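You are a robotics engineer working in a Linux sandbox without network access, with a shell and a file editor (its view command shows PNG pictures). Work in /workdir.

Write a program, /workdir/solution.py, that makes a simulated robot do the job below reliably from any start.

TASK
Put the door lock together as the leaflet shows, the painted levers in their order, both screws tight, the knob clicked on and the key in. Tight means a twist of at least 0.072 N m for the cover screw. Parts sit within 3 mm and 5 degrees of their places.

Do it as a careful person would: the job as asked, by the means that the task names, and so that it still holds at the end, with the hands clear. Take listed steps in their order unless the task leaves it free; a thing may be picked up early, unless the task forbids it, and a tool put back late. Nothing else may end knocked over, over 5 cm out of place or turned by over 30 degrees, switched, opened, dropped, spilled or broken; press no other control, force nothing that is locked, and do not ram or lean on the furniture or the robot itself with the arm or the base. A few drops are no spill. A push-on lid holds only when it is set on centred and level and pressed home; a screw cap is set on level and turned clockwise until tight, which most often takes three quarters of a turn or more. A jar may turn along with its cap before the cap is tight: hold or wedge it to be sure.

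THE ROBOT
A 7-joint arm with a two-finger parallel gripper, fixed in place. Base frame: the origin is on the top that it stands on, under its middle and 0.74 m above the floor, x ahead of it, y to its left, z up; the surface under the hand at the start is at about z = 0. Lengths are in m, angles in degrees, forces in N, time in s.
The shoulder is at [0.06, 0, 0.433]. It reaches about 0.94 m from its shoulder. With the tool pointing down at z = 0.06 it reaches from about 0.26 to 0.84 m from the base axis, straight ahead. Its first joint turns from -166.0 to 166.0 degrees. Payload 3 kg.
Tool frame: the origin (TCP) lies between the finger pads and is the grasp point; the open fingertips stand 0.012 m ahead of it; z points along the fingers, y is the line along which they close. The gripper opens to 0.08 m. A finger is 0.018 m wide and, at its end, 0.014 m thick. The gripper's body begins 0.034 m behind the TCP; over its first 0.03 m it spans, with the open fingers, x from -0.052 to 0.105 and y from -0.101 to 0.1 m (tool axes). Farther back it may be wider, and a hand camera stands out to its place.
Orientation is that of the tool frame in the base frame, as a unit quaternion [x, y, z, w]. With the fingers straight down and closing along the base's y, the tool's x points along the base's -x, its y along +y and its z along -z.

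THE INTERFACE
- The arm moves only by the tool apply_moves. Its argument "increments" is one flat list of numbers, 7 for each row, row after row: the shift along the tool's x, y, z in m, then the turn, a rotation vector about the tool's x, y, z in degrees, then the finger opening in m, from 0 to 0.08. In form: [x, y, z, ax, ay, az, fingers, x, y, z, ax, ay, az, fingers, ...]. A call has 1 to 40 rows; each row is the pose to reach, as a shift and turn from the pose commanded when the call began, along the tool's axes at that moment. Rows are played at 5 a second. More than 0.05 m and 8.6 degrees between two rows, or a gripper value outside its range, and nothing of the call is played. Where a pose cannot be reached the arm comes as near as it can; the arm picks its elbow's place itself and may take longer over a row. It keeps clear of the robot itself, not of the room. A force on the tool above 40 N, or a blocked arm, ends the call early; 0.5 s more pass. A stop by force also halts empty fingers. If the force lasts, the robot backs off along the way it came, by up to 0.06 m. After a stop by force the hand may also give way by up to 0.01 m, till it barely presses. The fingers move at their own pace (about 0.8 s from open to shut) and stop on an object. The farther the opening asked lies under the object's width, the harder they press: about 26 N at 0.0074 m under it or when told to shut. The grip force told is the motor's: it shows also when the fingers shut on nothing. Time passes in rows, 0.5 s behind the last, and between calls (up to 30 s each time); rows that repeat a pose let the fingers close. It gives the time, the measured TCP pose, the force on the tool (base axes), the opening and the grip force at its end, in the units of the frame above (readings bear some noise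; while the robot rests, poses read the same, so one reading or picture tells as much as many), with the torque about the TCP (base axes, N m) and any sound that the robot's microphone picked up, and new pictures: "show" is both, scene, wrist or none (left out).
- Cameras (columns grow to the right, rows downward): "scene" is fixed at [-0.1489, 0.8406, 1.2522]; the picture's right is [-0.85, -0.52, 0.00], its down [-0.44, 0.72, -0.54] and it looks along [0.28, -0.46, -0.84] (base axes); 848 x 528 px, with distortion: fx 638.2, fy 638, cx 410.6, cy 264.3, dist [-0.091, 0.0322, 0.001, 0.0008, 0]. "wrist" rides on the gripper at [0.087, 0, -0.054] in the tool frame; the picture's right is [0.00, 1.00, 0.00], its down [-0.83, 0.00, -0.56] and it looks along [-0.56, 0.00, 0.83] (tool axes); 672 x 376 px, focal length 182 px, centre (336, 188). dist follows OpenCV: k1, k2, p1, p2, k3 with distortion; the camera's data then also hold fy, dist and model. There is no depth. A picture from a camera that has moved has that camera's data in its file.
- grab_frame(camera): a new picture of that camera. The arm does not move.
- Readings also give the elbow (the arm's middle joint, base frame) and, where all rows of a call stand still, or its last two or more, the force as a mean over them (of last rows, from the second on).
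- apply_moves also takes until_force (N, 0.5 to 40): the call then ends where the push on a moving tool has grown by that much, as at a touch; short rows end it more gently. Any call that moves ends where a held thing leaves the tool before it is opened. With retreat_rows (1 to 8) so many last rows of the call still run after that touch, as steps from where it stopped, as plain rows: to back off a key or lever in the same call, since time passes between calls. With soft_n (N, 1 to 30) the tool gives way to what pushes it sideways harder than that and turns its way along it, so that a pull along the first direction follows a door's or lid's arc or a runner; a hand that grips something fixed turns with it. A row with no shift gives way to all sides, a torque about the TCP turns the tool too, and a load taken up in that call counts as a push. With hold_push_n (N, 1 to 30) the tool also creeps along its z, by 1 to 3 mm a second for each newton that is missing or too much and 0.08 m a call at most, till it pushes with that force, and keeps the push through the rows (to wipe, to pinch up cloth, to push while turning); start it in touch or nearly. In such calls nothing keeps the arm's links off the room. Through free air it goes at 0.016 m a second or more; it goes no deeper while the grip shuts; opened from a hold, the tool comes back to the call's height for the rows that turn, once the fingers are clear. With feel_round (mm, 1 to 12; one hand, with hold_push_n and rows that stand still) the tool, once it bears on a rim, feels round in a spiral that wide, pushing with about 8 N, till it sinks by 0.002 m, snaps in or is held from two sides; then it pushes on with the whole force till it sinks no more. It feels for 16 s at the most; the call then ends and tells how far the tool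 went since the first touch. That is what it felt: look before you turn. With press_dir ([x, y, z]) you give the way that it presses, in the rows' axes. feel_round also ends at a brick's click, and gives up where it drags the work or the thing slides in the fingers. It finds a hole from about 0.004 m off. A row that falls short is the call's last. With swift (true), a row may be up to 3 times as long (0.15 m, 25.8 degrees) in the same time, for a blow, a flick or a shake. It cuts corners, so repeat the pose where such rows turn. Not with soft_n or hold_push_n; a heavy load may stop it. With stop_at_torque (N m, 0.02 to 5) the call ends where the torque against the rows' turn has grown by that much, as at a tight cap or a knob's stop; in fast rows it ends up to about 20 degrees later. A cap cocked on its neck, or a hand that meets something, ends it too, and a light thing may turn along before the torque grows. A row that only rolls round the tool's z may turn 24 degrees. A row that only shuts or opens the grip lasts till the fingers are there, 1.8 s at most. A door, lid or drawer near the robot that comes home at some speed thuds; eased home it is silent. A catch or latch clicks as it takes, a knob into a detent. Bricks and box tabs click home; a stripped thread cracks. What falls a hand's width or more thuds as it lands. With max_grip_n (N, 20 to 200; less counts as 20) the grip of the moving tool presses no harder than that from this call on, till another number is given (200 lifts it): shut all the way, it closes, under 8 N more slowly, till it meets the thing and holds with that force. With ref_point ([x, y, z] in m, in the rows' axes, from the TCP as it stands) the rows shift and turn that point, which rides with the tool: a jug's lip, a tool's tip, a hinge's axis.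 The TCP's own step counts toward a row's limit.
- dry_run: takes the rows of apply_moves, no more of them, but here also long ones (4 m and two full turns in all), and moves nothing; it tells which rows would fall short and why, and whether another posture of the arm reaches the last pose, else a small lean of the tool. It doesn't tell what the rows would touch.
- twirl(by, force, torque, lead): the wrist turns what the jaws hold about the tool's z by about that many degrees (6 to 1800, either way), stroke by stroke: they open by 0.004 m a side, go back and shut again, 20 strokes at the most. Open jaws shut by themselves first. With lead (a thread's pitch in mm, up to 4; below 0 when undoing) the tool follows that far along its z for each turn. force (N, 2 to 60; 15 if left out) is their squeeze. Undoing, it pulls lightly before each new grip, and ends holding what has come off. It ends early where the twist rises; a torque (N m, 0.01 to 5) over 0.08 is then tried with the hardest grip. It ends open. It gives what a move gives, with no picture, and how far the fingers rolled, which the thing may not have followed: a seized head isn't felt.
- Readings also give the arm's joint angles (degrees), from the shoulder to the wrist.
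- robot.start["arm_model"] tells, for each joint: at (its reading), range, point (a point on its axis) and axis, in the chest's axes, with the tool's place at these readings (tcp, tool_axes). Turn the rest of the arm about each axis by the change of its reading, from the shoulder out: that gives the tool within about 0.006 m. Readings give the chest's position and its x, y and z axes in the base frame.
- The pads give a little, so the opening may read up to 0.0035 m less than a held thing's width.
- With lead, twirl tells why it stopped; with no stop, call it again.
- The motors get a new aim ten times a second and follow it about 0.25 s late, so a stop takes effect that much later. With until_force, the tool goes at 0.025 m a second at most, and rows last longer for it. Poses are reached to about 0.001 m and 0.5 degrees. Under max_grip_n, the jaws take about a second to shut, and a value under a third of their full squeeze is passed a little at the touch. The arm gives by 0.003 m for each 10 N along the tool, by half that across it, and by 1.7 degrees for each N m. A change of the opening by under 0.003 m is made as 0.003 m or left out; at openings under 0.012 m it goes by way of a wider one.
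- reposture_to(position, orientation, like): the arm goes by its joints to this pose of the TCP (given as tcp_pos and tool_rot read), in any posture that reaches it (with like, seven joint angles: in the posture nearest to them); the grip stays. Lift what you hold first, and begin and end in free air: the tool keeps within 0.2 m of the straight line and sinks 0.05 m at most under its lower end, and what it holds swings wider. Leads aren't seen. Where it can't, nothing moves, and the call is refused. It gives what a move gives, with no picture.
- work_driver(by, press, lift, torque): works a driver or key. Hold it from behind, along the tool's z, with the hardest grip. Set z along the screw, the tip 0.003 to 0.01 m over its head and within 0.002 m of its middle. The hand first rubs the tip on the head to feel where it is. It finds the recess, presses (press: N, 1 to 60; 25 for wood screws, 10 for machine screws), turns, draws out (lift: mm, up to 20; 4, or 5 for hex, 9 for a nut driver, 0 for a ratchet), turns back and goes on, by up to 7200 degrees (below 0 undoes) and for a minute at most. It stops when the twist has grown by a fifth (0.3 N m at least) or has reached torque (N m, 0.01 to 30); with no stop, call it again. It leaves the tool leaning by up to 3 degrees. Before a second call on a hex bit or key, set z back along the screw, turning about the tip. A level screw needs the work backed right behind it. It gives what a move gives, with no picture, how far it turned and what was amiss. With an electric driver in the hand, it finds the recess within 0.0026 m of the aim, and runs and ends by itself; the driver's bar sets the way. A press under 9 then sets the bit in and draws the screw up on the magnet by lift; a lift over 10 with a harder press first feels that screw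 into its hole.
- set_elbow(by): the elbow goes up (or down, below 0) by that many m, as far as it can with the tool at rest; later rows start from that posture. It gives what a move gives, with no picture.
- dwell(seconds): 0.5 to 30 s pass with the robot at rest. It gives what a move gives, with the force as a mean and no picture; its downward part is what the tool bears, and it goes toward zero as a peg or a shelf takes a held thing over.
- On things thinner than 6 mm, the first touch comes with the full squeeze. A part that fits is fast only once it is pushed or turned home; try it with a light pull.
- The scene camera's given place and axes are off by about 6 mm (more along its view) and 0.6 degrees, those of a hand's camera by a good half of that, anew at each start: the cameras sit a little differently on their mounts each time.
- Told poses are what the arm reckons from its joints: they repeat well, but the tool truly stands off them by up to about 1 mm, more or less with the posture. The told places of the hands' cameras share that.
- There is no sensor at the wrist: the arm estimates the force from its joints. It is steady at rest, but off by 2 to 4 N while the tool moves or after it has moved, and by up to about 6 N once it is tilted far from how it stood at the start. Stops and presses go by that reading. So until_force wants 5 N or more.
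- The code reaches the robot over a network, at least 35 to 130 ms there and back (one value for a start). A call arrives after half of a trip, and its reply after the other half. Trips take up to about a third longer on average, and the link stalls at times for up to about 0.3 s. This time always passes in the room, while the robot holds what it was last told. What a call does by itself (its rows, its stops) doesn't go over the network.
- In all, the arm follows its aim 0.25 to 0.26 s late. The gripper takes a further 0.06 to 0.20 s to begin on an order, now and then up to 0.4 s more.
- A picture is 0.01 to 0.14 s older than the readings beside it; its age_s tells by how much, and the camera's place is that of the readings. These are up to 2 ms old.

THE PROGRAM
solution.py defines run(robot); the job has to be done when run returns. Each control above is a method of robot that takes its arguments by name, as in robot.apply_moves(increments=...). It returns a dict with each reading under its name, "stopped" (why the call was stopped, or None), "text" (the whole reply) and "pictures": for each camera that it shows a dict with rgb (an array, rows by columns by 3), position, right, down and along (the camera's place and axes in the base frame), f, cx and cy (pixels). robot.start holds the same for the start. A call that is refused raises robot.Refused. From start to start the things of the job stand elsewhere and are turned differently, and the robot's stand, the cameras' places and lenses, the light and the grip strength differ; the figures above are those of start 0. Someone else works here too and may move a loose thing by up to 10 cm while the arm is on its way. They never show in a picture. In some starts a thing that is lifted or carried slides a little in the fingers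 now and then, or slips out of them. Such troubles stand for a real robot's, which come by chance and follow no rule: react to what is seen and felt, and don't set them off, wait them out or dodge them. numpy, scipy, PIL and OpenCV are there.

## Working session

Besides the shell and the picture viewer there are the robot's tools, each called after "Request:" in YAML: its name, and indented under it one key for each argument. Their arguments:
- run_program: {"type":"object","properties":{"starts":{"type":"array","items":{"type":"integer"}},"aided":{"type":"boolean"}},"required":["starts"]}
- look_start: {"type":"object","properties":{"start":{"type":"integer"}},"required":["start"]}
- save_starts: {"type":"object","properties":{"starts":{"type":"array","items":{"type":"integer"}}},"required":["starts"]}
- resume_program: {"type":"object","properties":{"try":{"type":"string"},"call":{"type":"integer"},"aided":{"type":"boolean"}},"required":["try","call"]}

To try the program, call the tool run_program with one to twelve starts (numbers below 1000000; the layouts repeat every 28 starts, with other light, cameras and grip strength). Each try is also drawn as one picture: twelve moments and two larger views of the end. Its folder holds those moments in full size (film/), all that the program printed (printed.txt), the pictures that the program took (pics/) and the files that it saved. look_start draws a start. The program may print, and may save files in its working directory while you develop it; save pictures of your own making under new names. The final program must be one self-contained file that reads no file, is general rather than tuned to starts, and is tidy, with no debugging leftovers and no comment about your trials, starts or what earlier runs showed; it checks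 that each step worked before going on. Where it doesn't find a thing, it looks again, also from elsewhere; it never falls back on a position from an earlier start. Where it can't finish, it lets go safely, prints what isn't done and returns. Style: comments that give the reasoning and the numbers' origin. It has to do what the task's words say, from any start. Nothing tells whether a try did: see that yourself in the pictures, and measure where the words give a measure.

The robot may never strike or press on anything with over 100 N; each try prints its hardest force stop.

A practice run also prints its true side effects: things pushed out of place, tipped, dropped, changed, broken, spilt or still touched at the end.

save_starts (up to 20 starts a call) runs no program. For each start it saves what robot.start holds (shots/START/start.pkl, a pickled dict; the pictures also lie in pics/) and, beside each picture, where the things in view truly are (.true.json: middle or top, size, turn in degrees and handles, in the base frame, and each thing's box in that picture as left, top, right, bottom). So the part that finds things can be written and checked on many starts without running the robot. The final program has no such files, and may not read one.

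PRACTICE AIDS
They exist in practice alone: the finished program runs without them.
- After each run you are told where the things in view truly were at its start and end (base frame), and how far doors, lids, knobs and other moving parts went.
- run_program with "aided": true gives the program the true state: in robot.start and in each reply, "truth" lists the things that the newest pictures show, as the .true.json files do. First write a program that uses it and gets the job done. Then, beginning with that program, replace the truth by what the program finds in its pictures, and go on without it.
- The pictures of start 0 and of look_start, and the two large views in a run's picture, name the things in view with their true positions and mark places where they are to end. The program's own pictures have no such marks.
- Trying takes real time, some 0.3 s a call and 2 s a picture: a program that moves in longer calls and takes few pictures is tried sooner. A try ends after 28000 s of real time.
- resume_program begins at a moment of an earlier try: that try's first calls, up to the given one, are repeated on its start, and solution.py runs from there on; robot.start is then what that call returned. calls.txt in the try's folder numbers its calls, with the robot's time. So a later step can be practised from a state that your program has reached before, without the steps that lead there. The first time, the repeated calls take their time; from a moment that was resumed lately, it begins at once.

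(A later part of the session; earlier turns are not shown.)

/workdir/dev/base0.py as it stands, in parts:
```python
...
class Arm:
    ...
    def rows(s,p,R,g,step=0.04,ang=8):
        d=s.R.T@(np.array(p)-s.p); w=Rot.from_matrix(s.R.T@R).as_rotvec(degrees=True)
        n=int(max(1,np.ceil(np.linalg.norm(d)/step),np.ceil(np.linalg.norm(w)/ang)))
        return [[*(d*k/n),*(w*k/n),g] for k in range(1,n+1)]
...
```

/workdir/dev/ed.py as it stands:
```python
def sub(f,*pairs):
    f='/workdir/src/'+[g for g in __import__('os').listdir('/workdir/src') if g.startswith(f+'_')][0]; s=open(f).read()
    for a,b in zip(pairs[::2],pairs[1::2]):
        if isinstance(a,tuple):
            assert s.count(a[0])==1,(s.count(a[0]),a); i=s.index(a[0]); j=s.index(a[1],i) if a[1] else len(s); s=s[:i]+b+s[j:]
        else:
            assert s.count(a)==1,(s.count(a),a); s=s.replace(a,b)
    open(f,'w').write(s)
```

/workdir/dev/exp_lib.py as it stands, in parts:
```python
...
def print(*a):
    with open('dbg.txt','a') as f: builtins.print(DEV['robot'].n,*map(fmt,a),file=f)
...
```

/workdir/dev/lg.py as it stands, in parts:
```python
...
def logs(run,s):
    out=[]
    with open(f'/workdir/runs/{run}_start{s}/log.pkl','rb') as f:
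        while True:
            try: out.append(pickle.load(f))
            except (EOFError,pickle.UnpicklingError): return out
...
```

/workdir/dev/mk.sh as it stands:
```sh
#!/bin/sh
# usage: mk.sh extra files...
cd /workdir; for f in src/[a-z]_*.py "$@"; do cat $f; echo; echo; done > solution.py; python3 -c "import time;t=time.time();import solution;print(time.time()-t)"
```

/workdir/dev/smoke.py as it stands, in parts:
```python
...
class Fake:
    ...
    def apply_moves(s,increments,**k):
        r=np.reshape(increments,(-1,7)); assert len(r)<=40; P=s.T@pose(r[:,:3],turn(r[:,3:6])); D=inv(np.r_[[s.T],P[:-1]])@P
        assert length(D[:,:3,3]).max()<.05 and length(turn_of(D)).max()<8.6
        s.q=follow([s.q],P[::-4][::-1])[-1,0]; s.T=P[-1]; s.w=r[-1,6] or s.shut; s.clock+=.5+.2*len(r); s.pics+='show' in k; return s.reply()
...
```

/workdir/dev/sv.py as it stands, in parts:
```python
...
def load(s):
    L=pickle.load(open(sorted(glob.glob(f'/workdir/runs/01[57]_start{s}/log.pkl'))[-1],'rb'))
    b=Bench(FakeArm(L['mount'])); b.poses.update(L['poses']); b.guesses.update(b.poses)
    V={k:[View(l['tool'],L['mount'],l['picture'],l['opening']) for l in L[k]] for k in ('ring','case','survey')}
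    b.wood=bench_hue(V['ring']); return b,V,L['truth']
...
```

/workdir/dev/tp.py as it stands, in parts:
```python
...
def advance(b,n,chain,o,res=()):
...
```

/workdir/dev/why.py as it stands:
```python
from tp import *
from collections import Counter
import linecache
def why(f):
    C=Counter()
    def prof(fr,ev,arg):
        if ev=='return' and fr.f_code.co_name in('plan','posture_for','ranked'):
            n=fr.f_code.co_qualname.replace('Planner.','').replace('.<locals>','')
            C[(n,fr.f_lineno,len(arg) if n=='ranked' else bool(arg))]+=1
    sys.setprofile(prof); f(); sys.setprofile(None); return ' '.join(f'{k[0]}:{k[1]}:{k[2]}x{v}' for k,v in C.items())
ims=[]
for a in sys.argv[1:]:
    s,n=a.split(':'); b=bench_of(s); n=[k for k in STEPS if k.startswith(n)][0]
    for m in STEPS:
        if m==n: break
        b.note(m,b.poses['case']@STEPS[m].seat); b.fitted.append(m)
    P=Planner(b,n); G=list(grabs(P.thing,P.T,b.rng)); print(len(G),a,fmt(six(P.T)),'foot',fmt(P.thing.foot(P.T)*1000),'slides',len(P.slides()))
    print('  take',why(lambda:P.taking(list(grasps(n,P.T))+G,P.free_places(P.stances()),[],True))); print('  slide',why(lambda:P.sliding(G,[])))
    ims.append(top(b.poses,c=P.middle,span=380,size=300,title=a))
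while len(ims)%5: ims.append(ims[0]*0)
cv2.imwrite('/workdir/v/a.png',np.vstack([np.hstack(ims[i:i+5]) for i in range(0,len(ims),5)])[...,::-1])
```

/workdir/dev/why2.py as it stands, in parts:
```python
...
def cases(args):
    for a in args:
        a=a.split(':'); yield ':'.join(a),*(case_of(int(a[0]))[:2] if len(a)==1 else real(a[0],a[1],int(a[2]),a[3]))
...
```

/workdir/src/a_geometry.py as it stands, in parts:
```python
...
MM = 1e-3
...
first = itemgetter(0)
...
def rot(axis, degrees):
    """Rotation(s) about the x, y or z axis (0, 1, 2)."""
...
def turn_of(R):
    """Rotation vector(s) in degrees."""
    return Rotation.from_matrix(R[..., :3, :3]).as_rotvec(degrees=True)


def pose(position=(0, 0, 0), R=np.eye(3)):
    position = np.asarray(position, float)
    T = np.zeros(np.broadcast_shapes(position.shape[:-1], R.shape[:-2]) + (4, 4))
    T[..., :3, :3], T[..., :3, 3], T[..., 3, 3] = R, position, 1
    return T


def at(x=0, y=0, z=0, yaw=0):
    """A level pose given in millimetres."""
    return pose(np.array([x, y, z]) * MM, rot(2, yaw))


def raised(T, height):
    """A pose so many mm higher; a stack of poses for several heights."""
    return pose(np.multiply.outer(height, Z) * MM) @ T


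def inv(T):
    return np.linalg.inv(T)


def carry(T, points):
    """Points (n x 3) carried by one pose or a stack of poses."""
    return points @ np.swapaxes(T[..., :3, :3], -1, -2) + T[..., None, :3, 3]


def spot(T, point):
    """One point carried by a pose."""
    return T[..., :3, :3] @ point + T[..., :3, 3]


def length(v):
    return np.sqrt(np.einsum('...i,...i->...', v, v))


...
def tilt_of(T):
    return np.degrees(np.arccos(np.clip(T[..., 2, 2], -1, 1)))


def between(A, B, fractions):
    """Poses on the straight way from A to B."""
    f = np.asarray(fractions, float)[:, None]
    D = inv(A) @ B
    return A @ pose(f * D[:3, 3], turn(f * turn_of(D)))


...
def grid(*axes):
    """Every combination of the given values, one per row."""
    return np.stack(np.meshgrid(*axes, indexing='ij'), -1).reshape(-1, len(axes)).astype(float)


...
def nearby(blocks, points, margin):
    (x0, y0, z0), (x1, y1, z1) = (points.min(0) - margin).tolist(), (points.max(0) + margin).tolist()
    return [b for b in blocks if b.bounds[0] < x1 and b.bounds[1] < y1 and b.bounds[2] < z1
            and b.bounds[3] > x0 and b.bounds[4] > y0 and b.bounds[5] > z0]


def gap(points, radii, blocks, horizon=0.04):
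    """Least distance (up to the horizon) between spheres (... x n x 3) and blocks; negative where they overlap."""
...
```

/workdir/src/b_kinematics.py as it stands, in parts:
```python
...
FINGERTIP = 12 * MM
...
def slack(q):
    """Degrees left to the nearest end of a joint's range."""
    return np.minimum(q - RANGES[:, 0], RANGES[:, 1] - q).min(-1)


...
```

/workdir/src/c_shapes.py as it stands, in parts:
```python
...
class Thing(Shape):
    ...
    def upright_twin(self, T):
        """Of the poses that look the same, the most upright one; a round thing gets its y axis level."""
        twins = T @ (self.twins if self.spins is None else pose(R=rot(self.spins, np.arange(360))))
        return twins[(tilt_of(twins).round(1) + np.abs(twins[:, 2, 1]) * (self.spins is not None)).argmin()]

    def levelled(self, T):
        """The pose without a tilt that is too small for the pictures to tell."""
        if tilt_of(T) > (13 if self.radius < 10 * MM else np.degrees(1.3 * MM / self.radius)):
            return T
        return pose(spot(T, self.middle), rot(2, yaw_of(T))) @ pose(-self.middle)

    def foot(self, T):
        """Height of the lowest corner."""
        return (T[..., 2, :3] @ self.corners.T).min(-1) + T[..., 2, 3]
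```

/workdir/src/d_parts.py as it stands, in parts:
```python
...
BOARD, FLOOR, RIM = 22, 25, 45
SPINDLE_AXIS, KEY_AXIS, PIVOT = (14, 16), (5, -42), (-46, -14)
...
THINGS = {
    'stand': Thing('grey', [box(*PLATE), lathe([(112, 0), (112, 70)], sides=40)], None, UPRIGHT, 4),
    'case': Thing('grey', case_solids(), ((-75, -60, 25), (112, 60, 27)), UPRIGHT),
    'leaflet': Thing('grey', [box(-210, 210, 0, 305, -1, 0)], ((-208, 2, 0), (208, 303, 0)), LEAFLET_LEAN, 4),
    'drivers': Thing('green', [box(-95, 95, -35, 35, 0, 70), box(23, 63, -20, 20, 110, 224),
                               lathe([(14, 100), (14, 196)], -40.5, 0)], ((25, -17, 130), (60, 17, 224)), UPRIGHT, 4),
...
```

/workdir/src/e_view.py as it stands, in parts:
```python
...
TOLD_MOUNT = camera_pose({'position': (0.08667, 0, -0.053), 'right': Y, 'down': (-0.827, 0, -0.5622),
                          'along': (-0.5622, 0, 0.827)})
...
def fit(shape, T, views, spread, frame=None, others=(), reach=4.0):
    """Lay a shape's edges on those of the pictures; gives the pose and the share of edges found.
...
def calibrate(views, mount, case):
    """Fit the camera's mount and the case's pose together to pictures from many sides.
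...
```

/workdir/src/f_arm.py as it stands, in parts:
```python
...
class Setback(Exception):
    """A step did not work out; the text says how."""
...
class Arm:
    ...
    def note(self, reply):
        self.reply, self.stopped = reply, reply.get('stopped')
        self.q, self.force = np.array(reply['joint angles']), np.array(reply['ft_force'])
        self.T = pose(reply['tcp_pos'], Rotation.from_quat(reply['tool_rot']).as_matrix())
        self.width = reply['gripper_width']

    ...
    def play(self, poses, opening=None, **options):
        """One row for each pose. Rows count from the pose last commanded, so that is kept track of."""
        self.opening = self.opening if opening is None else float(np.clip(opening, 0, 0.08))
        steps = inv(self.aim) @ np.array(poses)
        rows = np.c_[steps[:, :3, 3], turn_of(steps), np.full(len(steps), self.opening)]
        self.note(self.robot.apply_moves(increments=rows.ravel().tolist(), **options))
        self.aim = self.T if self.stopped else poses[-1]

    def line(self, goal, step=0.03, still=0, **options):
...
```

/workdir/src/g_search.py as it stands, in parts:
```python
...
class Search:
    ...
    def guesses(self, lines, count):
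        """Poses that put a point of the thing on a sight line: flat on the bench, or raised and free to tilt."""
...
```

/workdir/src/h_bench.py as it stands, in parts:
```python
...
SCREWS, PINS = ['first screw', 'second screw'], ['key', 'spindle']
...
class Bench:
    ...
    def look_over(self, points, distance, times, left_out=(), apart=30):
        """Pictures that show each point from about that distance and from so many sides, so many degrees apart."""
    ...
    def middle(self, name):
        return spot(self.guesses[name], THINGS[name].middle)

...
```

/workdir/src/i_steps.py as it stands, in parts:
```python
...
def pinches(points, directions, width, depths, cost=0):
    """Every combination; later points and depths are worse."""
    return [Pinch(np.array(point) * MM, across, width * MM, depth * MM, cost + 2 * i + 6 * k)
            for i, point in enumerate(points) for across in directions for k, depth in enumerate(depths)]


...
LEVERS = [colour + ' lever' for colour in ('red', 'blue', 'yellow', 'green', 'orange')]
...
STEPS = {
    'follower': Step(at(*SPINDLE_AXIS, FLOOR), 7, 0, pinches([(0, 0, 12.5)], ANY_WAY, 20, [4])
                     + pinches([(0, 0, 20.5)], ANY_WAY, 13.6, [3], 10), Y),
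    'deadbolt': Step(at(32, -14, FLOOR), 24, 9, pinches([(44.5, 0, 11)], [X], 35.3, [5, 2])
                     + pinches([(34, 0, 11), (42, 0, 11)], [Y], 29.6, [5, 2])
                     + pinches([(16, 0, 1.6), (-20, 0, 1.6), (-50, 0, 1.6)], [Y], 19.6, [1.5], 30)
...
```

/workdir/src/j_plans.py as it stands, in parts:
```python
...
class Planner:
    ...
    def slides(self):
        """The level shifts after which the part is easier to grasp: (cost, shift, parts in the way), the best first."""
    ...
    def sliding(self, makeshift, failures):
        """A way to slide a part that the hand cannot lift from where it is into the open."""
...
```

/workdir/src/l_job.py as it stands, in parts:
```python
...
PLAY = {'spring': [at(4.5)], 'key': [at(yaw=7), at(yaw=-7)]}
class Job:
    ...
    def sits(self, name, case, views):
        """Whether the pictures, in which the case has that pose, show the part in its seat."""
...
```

```bash
cd /workdir/dev; cat > e1.py <<'E'
from ed import sub
sub('e',"shifts, total = grid(*[np.arange(-10, 11)] * 3) * MM, 0",
"shifts, total = grid(np.arange(-11, 12), np.arange(-11, 12), np.arange(-20, 21)) @ TOLD_MOUNT[:3, :3].T * MM, 0",
('    """Fit the camera\'s mount and the case\'s pose together','    for reach in np.geomspace(5'),
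'''    """Fit the camera's mount and the case's pose together; gives both, and the share of the case's edges found.

    The case fixes how the camera is turned, the finger pads where it sits. Each picture
    may also be shifted by a few tenths of a mm, as the arm's reckoning varies with its posture.
    """
    stiffness = 1 / np.r_[2, 2, 2, 0.5, 0.5, 0.5, 5, 5, 1, 0.1, 0.1, 2, np.full(3 * len(views), 0.35)] ** 2
    total, shape = np.zeros(len(stiffness)), THINGS['case']
    # The edges of the walls run a few mm apart, and a fit can lock onto the wrong ones: it is begun from nine places.
    starts = pose(grid([-5, 0, 5], [-5, 0, 5], [-case[2, 3] / MM]) * MM) @ case
    case, _ = max((fit(shape, T, views, [5, 5, 1, 0.1, 0.1, 2]) for T in starts), key=second)
''',
"    return mount, case\n","    return mount, case, fit(shape, case, views, [0.1] * 6, reach=1.2)[1]\n")
sub('l',("        rim = carry(bench.poses['case']","        bench.note('case'"),
'''        rim = carry(bench.poses['case'], grid([-80, 0, 100], [-60, 0, 60], [RIM + 1]) * MM)
        for _ in range(3):
            mount, case, found = calibrate(bench.look_over(rim, 0.22, 6, ['case']), arm.mount, bench.poses['case'])
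            if found > 0.6:
                break
        else:
            raise Setback('the camera could not be calibrated on the case')
        arm.mount = mount
''',
("# Spring and key are thin","\n\nclass Job"),
'''# These parts are thin and show few edges. The key has play in its hole, so it is also sought turned.
THIN = {'spring': [], 'key': [at(yaw=7), at(yaw=-7)]}
''',
"*PLAY.get(name, ())]), key=lambda result: result[1])","*THIN.get(name, ())]), key=second)",
"0.3 if name in PLAY","0.3 if name in THIN",
("            if name != 'keep':","            hand.hold = hand.first_hold"),
'''            if name not in ('keep', 'key'):
                raise Setback(f'the {name} would not go into its seat')
            # From above, these two look much the same either way round.
''')
sub('k',"""            arm.play([raised(arm.T, lift)] + [raised(aim, (arm.T - goal)[2, 3] / MM + lift)] * 2)
""","""            over = raised(aim, (arm.T - goal)[2, 3] / MM + lift)
            arm.play([raised(arm.T, lift), *rows_between(raised(arm.T, lift), over), over])
""",
"lowest < step.hover - 9:","lowest < min(step.hover - 9, 16):")
sub('f',("    def line(self","        for start in range(0, len(poses), 40)"),
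'''    def line(self, goal, step=0.03, **options):
        poses = rows_between(self.aim, goal, step)
''',
"class Arm:\n",'''def rows_between(start, goal, step=0.03):
    """Poses on the straight way to the goal. A row may turn by 8.6 degrees at most."""
    way = inv(start) @ goal
    count = int(max(length(way[:3, 3]) / step, length(turn_of(way)) / 7)) + 1
    return between(start, goal, np.arange(1, count + 1) / count)


class Arm:
''',
"        self.note(self.robot.apply_moves(increments=rows.ravel().tolist(), **options))\n",
'''        try:
            self.note(self.robot.apply_moves(increments=rows.ravel().tolist(), **options))
        except self.robot.Refused as refusal:
            raise Setback(f'a move was refused ({refusal})') from refusal
''')
sub('h',"""        self.guesses[name] = thing.levelled(thing.upright_twin(T))
""","""        self.guesses[name] = thing.levelled(self.key_by_slot(T) if name == 'key' else thing.upright_twin(T))
""",
"    def find_fixtures(self):",'''    def key_by_slot(self, T):
        """A standing key's bit is hidden in the keyhole or in the pin block's slot, but each takes it one way round only."""
        case, holder = self.poses['case'], self.guesses['pin block']
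        in_lock = length(spot(inv(case), T[:3, 3])[:2] / MM - KEY_AXIS) < 20
        ahead = case[:3, 0] if in_lock else (T - holder)[:3, 3]
        return T @ at(yaw=180) if tilt_of(T) < 15 and T[:3, 0] @ ahead < 0 else T

    def find_fixtures(self):''')
sub('j',"""                # A thin part is held by the corners""","""                if within_pads(tool, carry(T, THINGS[name].surface[0]), pinch.width).max() < 0.5 * MM:
                    continue
                # A thin part is held by the corners""",
"def grasps(name",'''def within_pads(tool, points, width=0.1):
    """How far each point lies inside the space between the pads."""
    x, y, z = carry(inv(tool), points).T
    return np.minimum(np.minimum(9 * MM - np.abs(x), FINGERTIP - z), width / 2 + 2 * MM - np.abs(y))


def grasps(name''',
("        x, y, z = carry(inv(tool), points).T\n        inside =","        # Each pad needs"),
"        y, inside = carry(inv(tool), points)[:, 1], within_pads(tool, points, 1)\n",
"width=0.1):","width):")
E
python3 e1.py; grep -n "still=" ../src/*.py; grep -n -B1 -A3 "^def first\|^first" ../src/a_geometry.py; sed -n 1,14p ../src/b_kinematics.py; sed -n '/^PALM_SPHERES/,/^def clearance/p' ../src/b_kinematics.py; cat why2.py; cat sv.py
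```

```text
12-X, Y, Z = np.eye(3)
13:first = itemgetter(0)
14-
15-
16-# ----------------------------------------------------------------------------
# ----------------------------------------------------------------------------
# The arm's kinematics and outline
# ----------------------------------------------------------------------------

# Link lengths and joint ranges as robot.start["arm_model"] gives them, written
# for the posture in which all readings are zero (the arm points straight up).
SHOULDER = np.array([0.06, 0.0, 0.433])
UPPER_ARM = np.array([0.0825, 0.0, 0.316])
FOREARM = np.array([-0.0825, 0.0, 0.384])
WRIST_TO_TCP = np.array([-0.088, 0.0, 0.207])
RANGES = np.array([[-164, 164], [-99, 99], [-164, 164], [6, 174], [-164, 164], [-33, 120], [-209, 119]], float)
FINGERS_DOWN = np.diag([-1.0, 1.0, -1.0])
FINGERTIP = 12 * MM

PALM_SPHERES = spheres(
    ([-12, 12], np.linspace(-92, 92, 14), -42, 8), (0, np.linspace(-82, 82, 7), [-62, -104], 24),
    (0, [-66, 66], -130, 30), (95, [-8, 8], -66, 21), (40, 0, -90, 12), (62, 0, -80, 12),
    (-41, [-7, 7], [-52, -72], 13))


def finger_spheres(opening):
    one = spheres(([-5.5, 0, 5.5], [4, 10.5], [8, 0], 4), ([-5, 5], 13, -11, 6), ([-5, 5], 19, -22, 7))
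    one[:, 1] += opening / 2
    return np.concatenate([one, one * [1, -1, 1, 1]])


@lru_cache(None)
def finger_skin(opening, half_width=9):
    """Both fingers' outsides as small spheres, for work in tight places. Behind the pads the fingers thicken."""
    xs, rings = np.linspace(1.2 - half_width, half_width - 1.2, 6), []
    for z in (7, 3, -1, -6, -11, -16, -21, -26, -32):
        ys = np.linspace(1.2, np.interp(z, [-26, -6], [27, 14.3]) - 1.2, 5)
        rings += [(xs, ys[[0, -1]], z, 1.2), (xs[[0, -1]], ys[1:-1], z, 1.2)]
    one = spheres((xs, np.linspace(1.2, 13.1, 5), 10.8, 1.2), *rings) + [0, opening / 2, 0, 0]
    return np.concatenate([one, one * [1, -1, 1, 1]])


def hand_spheres(opening):
    return np.concatenate([PALM_SPHERES, finger_spheres(opening)])


def clearance(q, hand, blocks):
from mc import *
from lg import logs,look_at
from collections import Counter
def why(f):
    C=Counter()
    def prof(fr,ev,arg):
        if ev=='return' and fr.f_code.co_name in('plan','posture_for','ranked'):
            n=fr.f_code.co_qualname.replace('Planner.','').replace('.<locals>','')
            C[(n,fr.f_lineno,len(arg) if n=='ranked' else bool(arg))]+=1
    sys.setprofile(prof); f(); sys.setprofile(None); return ' '.join(f'{k[0]}:{k[1]}:{k[2]}x{v}' for k,v in C.items())
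def real(run,s,n,name):
    l=look_at(logs(run,s),n); b=bench_of(0); b.poses=dict(l['poses']); b.guesses=dict(b.poses); b.fitted=list(STEPS)[:list(STEPS).index(name)]; return b,name
def cases(args):
    for a in args:
        a=a.split(':'); yield ':'.join(a),*(case_of(int(a[0]))[:2] if len(a)==1 else real(a[0],a[1],int(a[2]),a[3]))
if __name__=='__main__':
  ims=[]
  for a,b,n in cases(sys.argv[1:]):
    P=Planner(b,n); G=list(grabs(P.thing,P.T,b.rng)); print(len(G),a,fmt(six(P.T)),'foot',fmt(P.thing.foot(P.T)*1000),'slides',len(P.slides()))
    print('  take',why(lambda:P.taking(list(grasps(n,P.T))+G,P.free_places([(0,P.T[:3,:3])]),[],True))); print('  slide',why(lambda:P.sliding(G,[])))
    ims.append(top(b.poses,c=P.middle,span=380,size=300,title=a))
  while len(ims)%5: ims.append(ims[0]*0)
  cv2.imwrite('/workdir/v/a.png',np.vstack([np.hstack(ims[i:i+5]) for i in range(0,len(ims),5)])[...,::-1])
from ld import *
_p=print; exec(open('/workdir/dev/exp_lib.py').read()); print=_p; trace=lambda *a:None; Arm.look=_look; import ld; ld.trace=trace
class FakeArm(Arm):
    def __init__(s,m): s.mount=m; s.rng=np.random.default_rng(0); s.q=np.array([0,0,0,130,0,50,-40.]); s.T=tool_pose(s.q); s.refused=[]
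def load(s):
    L=pickle.load(open(sorted(glob.glob(f'/workdir/runs/01[57]_start{s}/log.pkl'))[-1],'rb'))
    b=Bench(FakeArm(L['mount'])); b.poses.update(L['poses']); b.guesses.update(b.poses)
    V={k:[View(l['tool'],L['mount'],l['picture'],l['opening']) for l in L[k]] for k in ('ring','case','survey')}
    b.wood=bench_hue(V['ring']); return b,V,L['truth']
STARTS=(3,4,5,7,8,9,18,20,21)
```

```bash
cd /workdir/dev; cat > e1.py <<'E'
from ed import sub
sub('a',"first = itemgetter(0)","first, second = itemgetter(0), itemgetter(1)")
sub('j',"pinch.width).max() < 0.5 * MM:","pinch.width).max() < bite:",
"    step = STEPS[name]\n    downs","    step, bite = STEPS[name], (0.5 if name in LEVERS else 1.3) * MM\n    downs",
"""leans[angle]))
        return found
""","""leans[angle]))
            # On one of its sides, the latch bolt offers no hold for rolling it over. It can be stood on its tail instead.
            found += [(50, rot(1, -90))] * (self.name == 'latch bolt')
        return found
""",
"slide = self.sliding(makeshift, failures)","slide = self.sliding(makeshift, failures, self.slides(False))",
"""True, 100)
        return min(found""","""True, 100)
            if len(found) == 1:
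                return self.sliding(makeshift, failures, self.slides(True)), None
        return min(found""",
"    def slides(self):\n        \"\"\"The level shifts after which the part is easier to grasp: (cost, shift, parts in the way), the best first.\"\"\"",
'''    def slides(self, to_bare_bench):
        """The level shifts after which the part is easier to grasp: (cost, shift, parts in the way), the best first."""''',
"        if self.thing.foot(self.T) > 4 * MM:\n            # The part lies up on something, and should not slide off it.",
"""        foot = self.thing.foot(self.T)
        if to_bare_bench:
            trouble += 2 * (30 - np.maximum(gap(points - foot * Z + shifts[:, None], 0, self.fixed[1:], 0.03) / MM, 0))
        elif foot > 4 * MM:
            # The part lies up on something, and should not slide off it, least of all off something high.""",
"trouble += 40 * (borne","trouble += max(40, 5 * foot / MM - 40) * (borne",
"    def sliding(self, makeshift, failures):","    def sliding(self, makeshift, failures, slides):",
"fixed, slides = nearby(self.fixed, self.middle[None], 0.5), self.slides()","fixed = nearby(self.fixed, self.middle[None], 0.5)")
sub('i',"""7.1, [4], 35), slack=2.7),""","""7.1, [4], 35)
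                       + pinches([(22, -2, 8.5)], [Z], 17, [4, 0]), slack=2.7),""")
sub('f',"return np.abs(q[..., 2]) + 10 * np.maximum(25 - slack(q), 0) + 3 * folded + 300 * refused",
"return np.abs(q[..., 2]) + 10 * np.maximum(25 - slack(q), 0) + 3 * folded + 300 * refused")
E
python3 e1.py; ./mk.sh; sed -i 's/P.slides()/P.slides(True)/; s/P.sliding(G,\[\])/P.sliding(G,[],P.slides(True))/' why.py why2.py; cat > pl.py <<'E'
# plan chain from real states: pl.py RUN:start:n:name
from why2 import *
import tp
for a,b,n in cases(sys.argv[1:]):
    o=[]; t=time.time(); tp.VERB=True
    for k in range(7):
        if advance(b,n,[],o) is not False: break
    print(a,'%.0fs'%(time.time()-t),'; '.join(o),flush=True)
E
(timeout -s INT 400 python3 pl.py "024:121:727:latch bolt" "024:116:494:latch bolt" "024:120:886:keep" & timeout -s INT 400 python3 pl.py "024:117:540:orange lever" "024:117:1473:key" "024:116:1477:key"; wait)
```

```text
1.4478535652160645
024:117:540:orange lever 9s slide orange [80.  0.] p0 o70; NONE orange lever
024:121:727:latch bolt 10s slide latch  [-20.   0.] p0 o14; park latch  c127 w13+14 p-14/78 t90>90; park latch  c38 w8+14 p45/-30 t15>0; latch  c1 w8+14 p0/0
024:116:494:latch bolt 6s park latch  c80 w40+14 p44/-19 t30>0; latch  c3 w8+14 p0/0
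024:117:1473:key 8s NONE key
024:120:886:keep 3s NONE keep
024:116:1477:key 18s park key c109 w26+14 p0/0 t90>90; park key c89 w26+14 p52/52 t90>90; park key c89 w26+14 p52/52 t90>90; park key c89 w26+14 p52/52 t90>90; park key c89 w26+14 p52/52 t90>90; park key c89 w26+14 p52/52 t90>90; park key c89 w26+14 p52/52 t90>90
```

```bash
cd /workdir/dev; cat > mkb.py <<'E'
from lg import *
import re
out=[]
for d in sorted(glob.glob('/workdir/runs/0[12]*_start*')):
    run,s=re.findall(r'(\d+)_start(\d+)',d)[0]
    if int(run)<18 or not glob.glob(d+'/state*.pkl'): continue
    txt=open(d+'/dbg.txt').read(); wood=pickle.load(open(glob.glob(d+'/state*.pkl')[0],'rb'))['wood']
    ev=re.findall(r'^(\d+) inspect ([a-z ]+) (\d+) ([-\d.]+) vs \[(.+)\]',txt,re.M)
    L=[l for l in logs(run,s) if l['tag']=='look']
    for n,name,k,m,vs in ev:
        n,k=int(n),int(k); vs=np.array(vs.split(),float); V=[l for l in L if l['n']<=n][-k:]; tr=V[-1]['truth']
        bad=length(vs[:3])>3 or abs(vs[4])>12
        t=tr.get(TN[name]); odd=t and t.get('tilt',0)>20
        if 'screw' in name: odd=any(tr[x].get('tilt',0)>20 for x in tr if x.startswith('screw'))
        if bad or (odd and name in SCREWS+PINS) or np.random.default_rng(n).random()<(.12 if name in SCREWS+PINS else .02):
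            out.append(dict(id=f'{run}:{s}:{n}',name=name,merit=float(m),vs=vs,views=V,wood=wood,bad=bad,T=[l for l in logs(run,s) if l['tag']=='inspect' and l['n']==n][-1]['T']))
pickle.dump(out,open('bench.pkl','wb'))
from collections import Counter
print(len(out),Counter((o['name'],bool(o['bad'])) for o in out))
print('; '.join(f"{o['id']} {o['name'][:6]} {o['merit']} {length(o['vs'][:3]):.0f}/{o['vs'][4]:.0f}" for o in out if o['bad'] and o['id']>'021'))
E
time timeout -s INT 550 python3 mkb.py
```

```text
259 Counter({('second screw', True): 35, ('spring', True): 33, ('first screw', True): 30, ('second screw', False): 25, ('first screw', False): 23, ('key', False): 20, ('key', True): 9, ('follower', True): 8, ('yellow lever', True): 8, ('latch bolt', True): 8, ('snib', True): 7, ('knob', True): 6, ('orange lever', True): 5, ('rose', True): 5, ('latch bolt', False): 4, ('blue lever', True): 4, ('snib', False): 3, ('cover', False): 3, ('cover', True): 3, ('green lever', False): 3, ('blue lever', False): 3, ('deadbolt', False): 3, ('spindle', False): 3, ('follower', False): 2, ('red lever', True): 2, ('spring', False): 1, ('deadbolt', True): 1, ('green lever', True): 1, ('yellow lever', False): 1})
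021:23:249 second 0.93 534/0; 021:24:143 follow 0.29 116/0; 021:24:283 second 0.93 265/0; 022:102:479 blue l 0.74 14/6; 022:104:174 follow 0.89 3/0; 022:104:271 red le 0.87 5/0; 022:104:287 red le 0.84 3/2; 022:104:379 blue l 0.7 5/0; 022:104:396 blue l 0.73 3/3; 022:104:414 blue l 0.84 4/0; 022:104:526 yellow 0.77 4/0; 022:104:547 yellow 0.82 3/2; 022:104:711 snib 0.85 3/0; 022:104:751 spring 0.7 657/0; 022:104:758 spring 0.38 657/0; 022:104:795 spring 0.29 602/0; 022:104:877 spring 0.64 688/0; 022:104:882 spring 0.65 690/0; 022:104:890 spring 0.57 690/0; 022:104:911 spring 0.61 704/0; 022:104:919 latch  1.07 4/0; 022:104:952 latch  0.8 5/2; 022:104:966 latch  0.92 4/2; 022:104:1005 follow 0.9 3/0; 022:104:1046 follow 0.89 3/0; 022:104:1089 orange 0.55 7/170; 022:104:1107 orange 0.53 3/4; 022:104:1127 orange 0.74 3/2; 022:104:1148 orange 0.79 4/4; 022:104:1182 spring 0.46 664/0; 022:104:1221 latch  0.84 4/0; 022:104:1265 latch  0.96 3/2; 022:104:1280 latch  0.85 4/2; 022:104:1307 latch  0.75 6/3; 022:104:1442 cover 0.72 4/1; 022:104:1486 cover 0.85 4/0; 022:104:1528 first  0.7 5/0; 022:104:1628 second 0.79 438/8; 022:104:1658 second 0.76 472/11; 022:104:1685 second 0.8 470/28; 022:104:1706 second 0.81 469/8; 022:104:1730 second 0.79 473/10; 022:107:562 spring 0.01 60/0; 022:107:1034 key 0.57 3/-7; 022:109:1139 knob 0.6 85/-3; 022:109:1155 knob 0.6 91/-3; 022:109:1176 knob 0.6 23/-85; 022:111:681 second 0.93 445/0; 022:111:867 second 0.92 524/0; 022:87:719 second 0.54 45/61; 022:87:738 second 0.5 61/0; 022:87:840 second 0.46 360/18; 022:88:494 latch  0.72 3/-2; 022:88:1057 rose 0.0 77/0; 022:90:815 first  0.87 0/13; 022:90:896 second 0.88 214/-78; 022:93:625 spring 0.01 92/0; 022:93:928 first  0.63 4/27; 022:93:967 first  0.05 129/-52; 022:93:984 first  0.59 6/-1; 022:93:1064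 first  0.79 4/83; 022:93:1087 first  0.63 12/-32; 022:93:1110 first  0.64 36/20; 022:93:1137 first  0.65 239/72; 022:93:1510 key 0.82 10/14; 022:98:575 spring 0.57 4/0; 022:98:593 spring 0.66 3/0; 022:98:824 first  0.92 233/0; 022:98:1054 second 0.6 6/-70; 022:98:1066 second 0.73 8/106; 022:98:1341 key 0.8 3/0; 023:0:281 first  0.82 156/0; 023:10:43 spring 0.8 5/0; 023:10:52 spring 0.78 4/0; 024:112:537 spring 0.79 5/0; 024:112:548 spring 0.83 4/0; 024:112:722 first  0.9 156/0; 024:113:919 rose 1.29 2/180; 024:113:954 rose 1.27 2/179; 024:113:988 rose 1.28 1/180; 024:113:1029 rose 1.24 2/180; 024:114:612 spring 0.78 7/0; 024:115:726 first  0.02 323/-78; 024:115:760 second 0.45 3/70; 024:115:810 first  0.03 263/0; 024:115:824 first  0.63 124/0; 024:115:861 first  0.04 124/0; 024:115:881 second 0.43 526/2; 024:115:933 first  0.04 101/0; 024:115:951 first  0.87 519/-78; 024:115:957 second 0.66 2/25; 024:115:990 first  0.06 106/-78; 024:115:1007 first  0.53 245/-64; 024:115:1100 first  0.44 283/-78; 024:115:1197 first  0.47 233/7; 024:115:1204 first  0.54 159/97; 024:115:1231 first  0.49 233/12; 024:115:1696 knob 0.16 156/-102; 024:115:1713 knob 0.66 6/-9; 024:115:1782 knob 0.99 79/-82; 024:116:583 spring 0.72 3/0; 024:116:711 second 0.54 153/62; 024:116:726 second 0.54 8/0; 024:116:1397 key 0.78 13/-28; 024:116:1445 key 0.45 105/-7; 024:117:768 first  0.85 241/0; 024:117:1281 key 0.78 12/-25; 024:117:1326 key 0.74 15/-41; 024:117:1409 key 0.67 23/74; 024:117:1437 key 0.62 34/2; 024:118:235 follow 0.01 92/0; 024:118:320 follow 0.99 4/0; 024:118:407 deadbo 0.93 3/-1; 024:118:1249 yellow 0.83 4/3; 024:118:1326 yellow 0.82 3/3; 024:118:1493 yellow 0.71 6/7; 024:118:1654 green  0.88 4/2; 024:118:1754 snib 0.91 3/0; 024:118:1775 snib 0.89 4/0; 024:118:1800 snib 0.86 4/3; 024:118:1834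 snib 0.73 4/-161; 024:118:1915 snib 0.77 3/0; 024:118:1938 snib 0.76 2/-136; 024:119:524 yellow 1.13 99/179; 024:119:560 yellow 0.92 882/0; 024:119:642 orange 0.73 388/0; 024:119:969 second 0.48 2/80; 024:119:982 second 0.57 43/50; 024:120:776 second 0.84 210/0; 024:121:959 second 0.8 4/-47; 024:121:1383 second 0.63 10/-51; 024:121:1423 second 0.69 6/13; 024:121:1444 second 0.61 45/-3; 024:121:1465 second 0.65 40/40; 024:121:1474 second 0.65 45/-3; 024:121:1532 second 0.69 7/-60; 024:130:243 follow -0.21 130/-86; 024:130:1296 yellow 0.75 4/7
real	0m26.488s
user	0m19.539s
sys	0m7.625s
```

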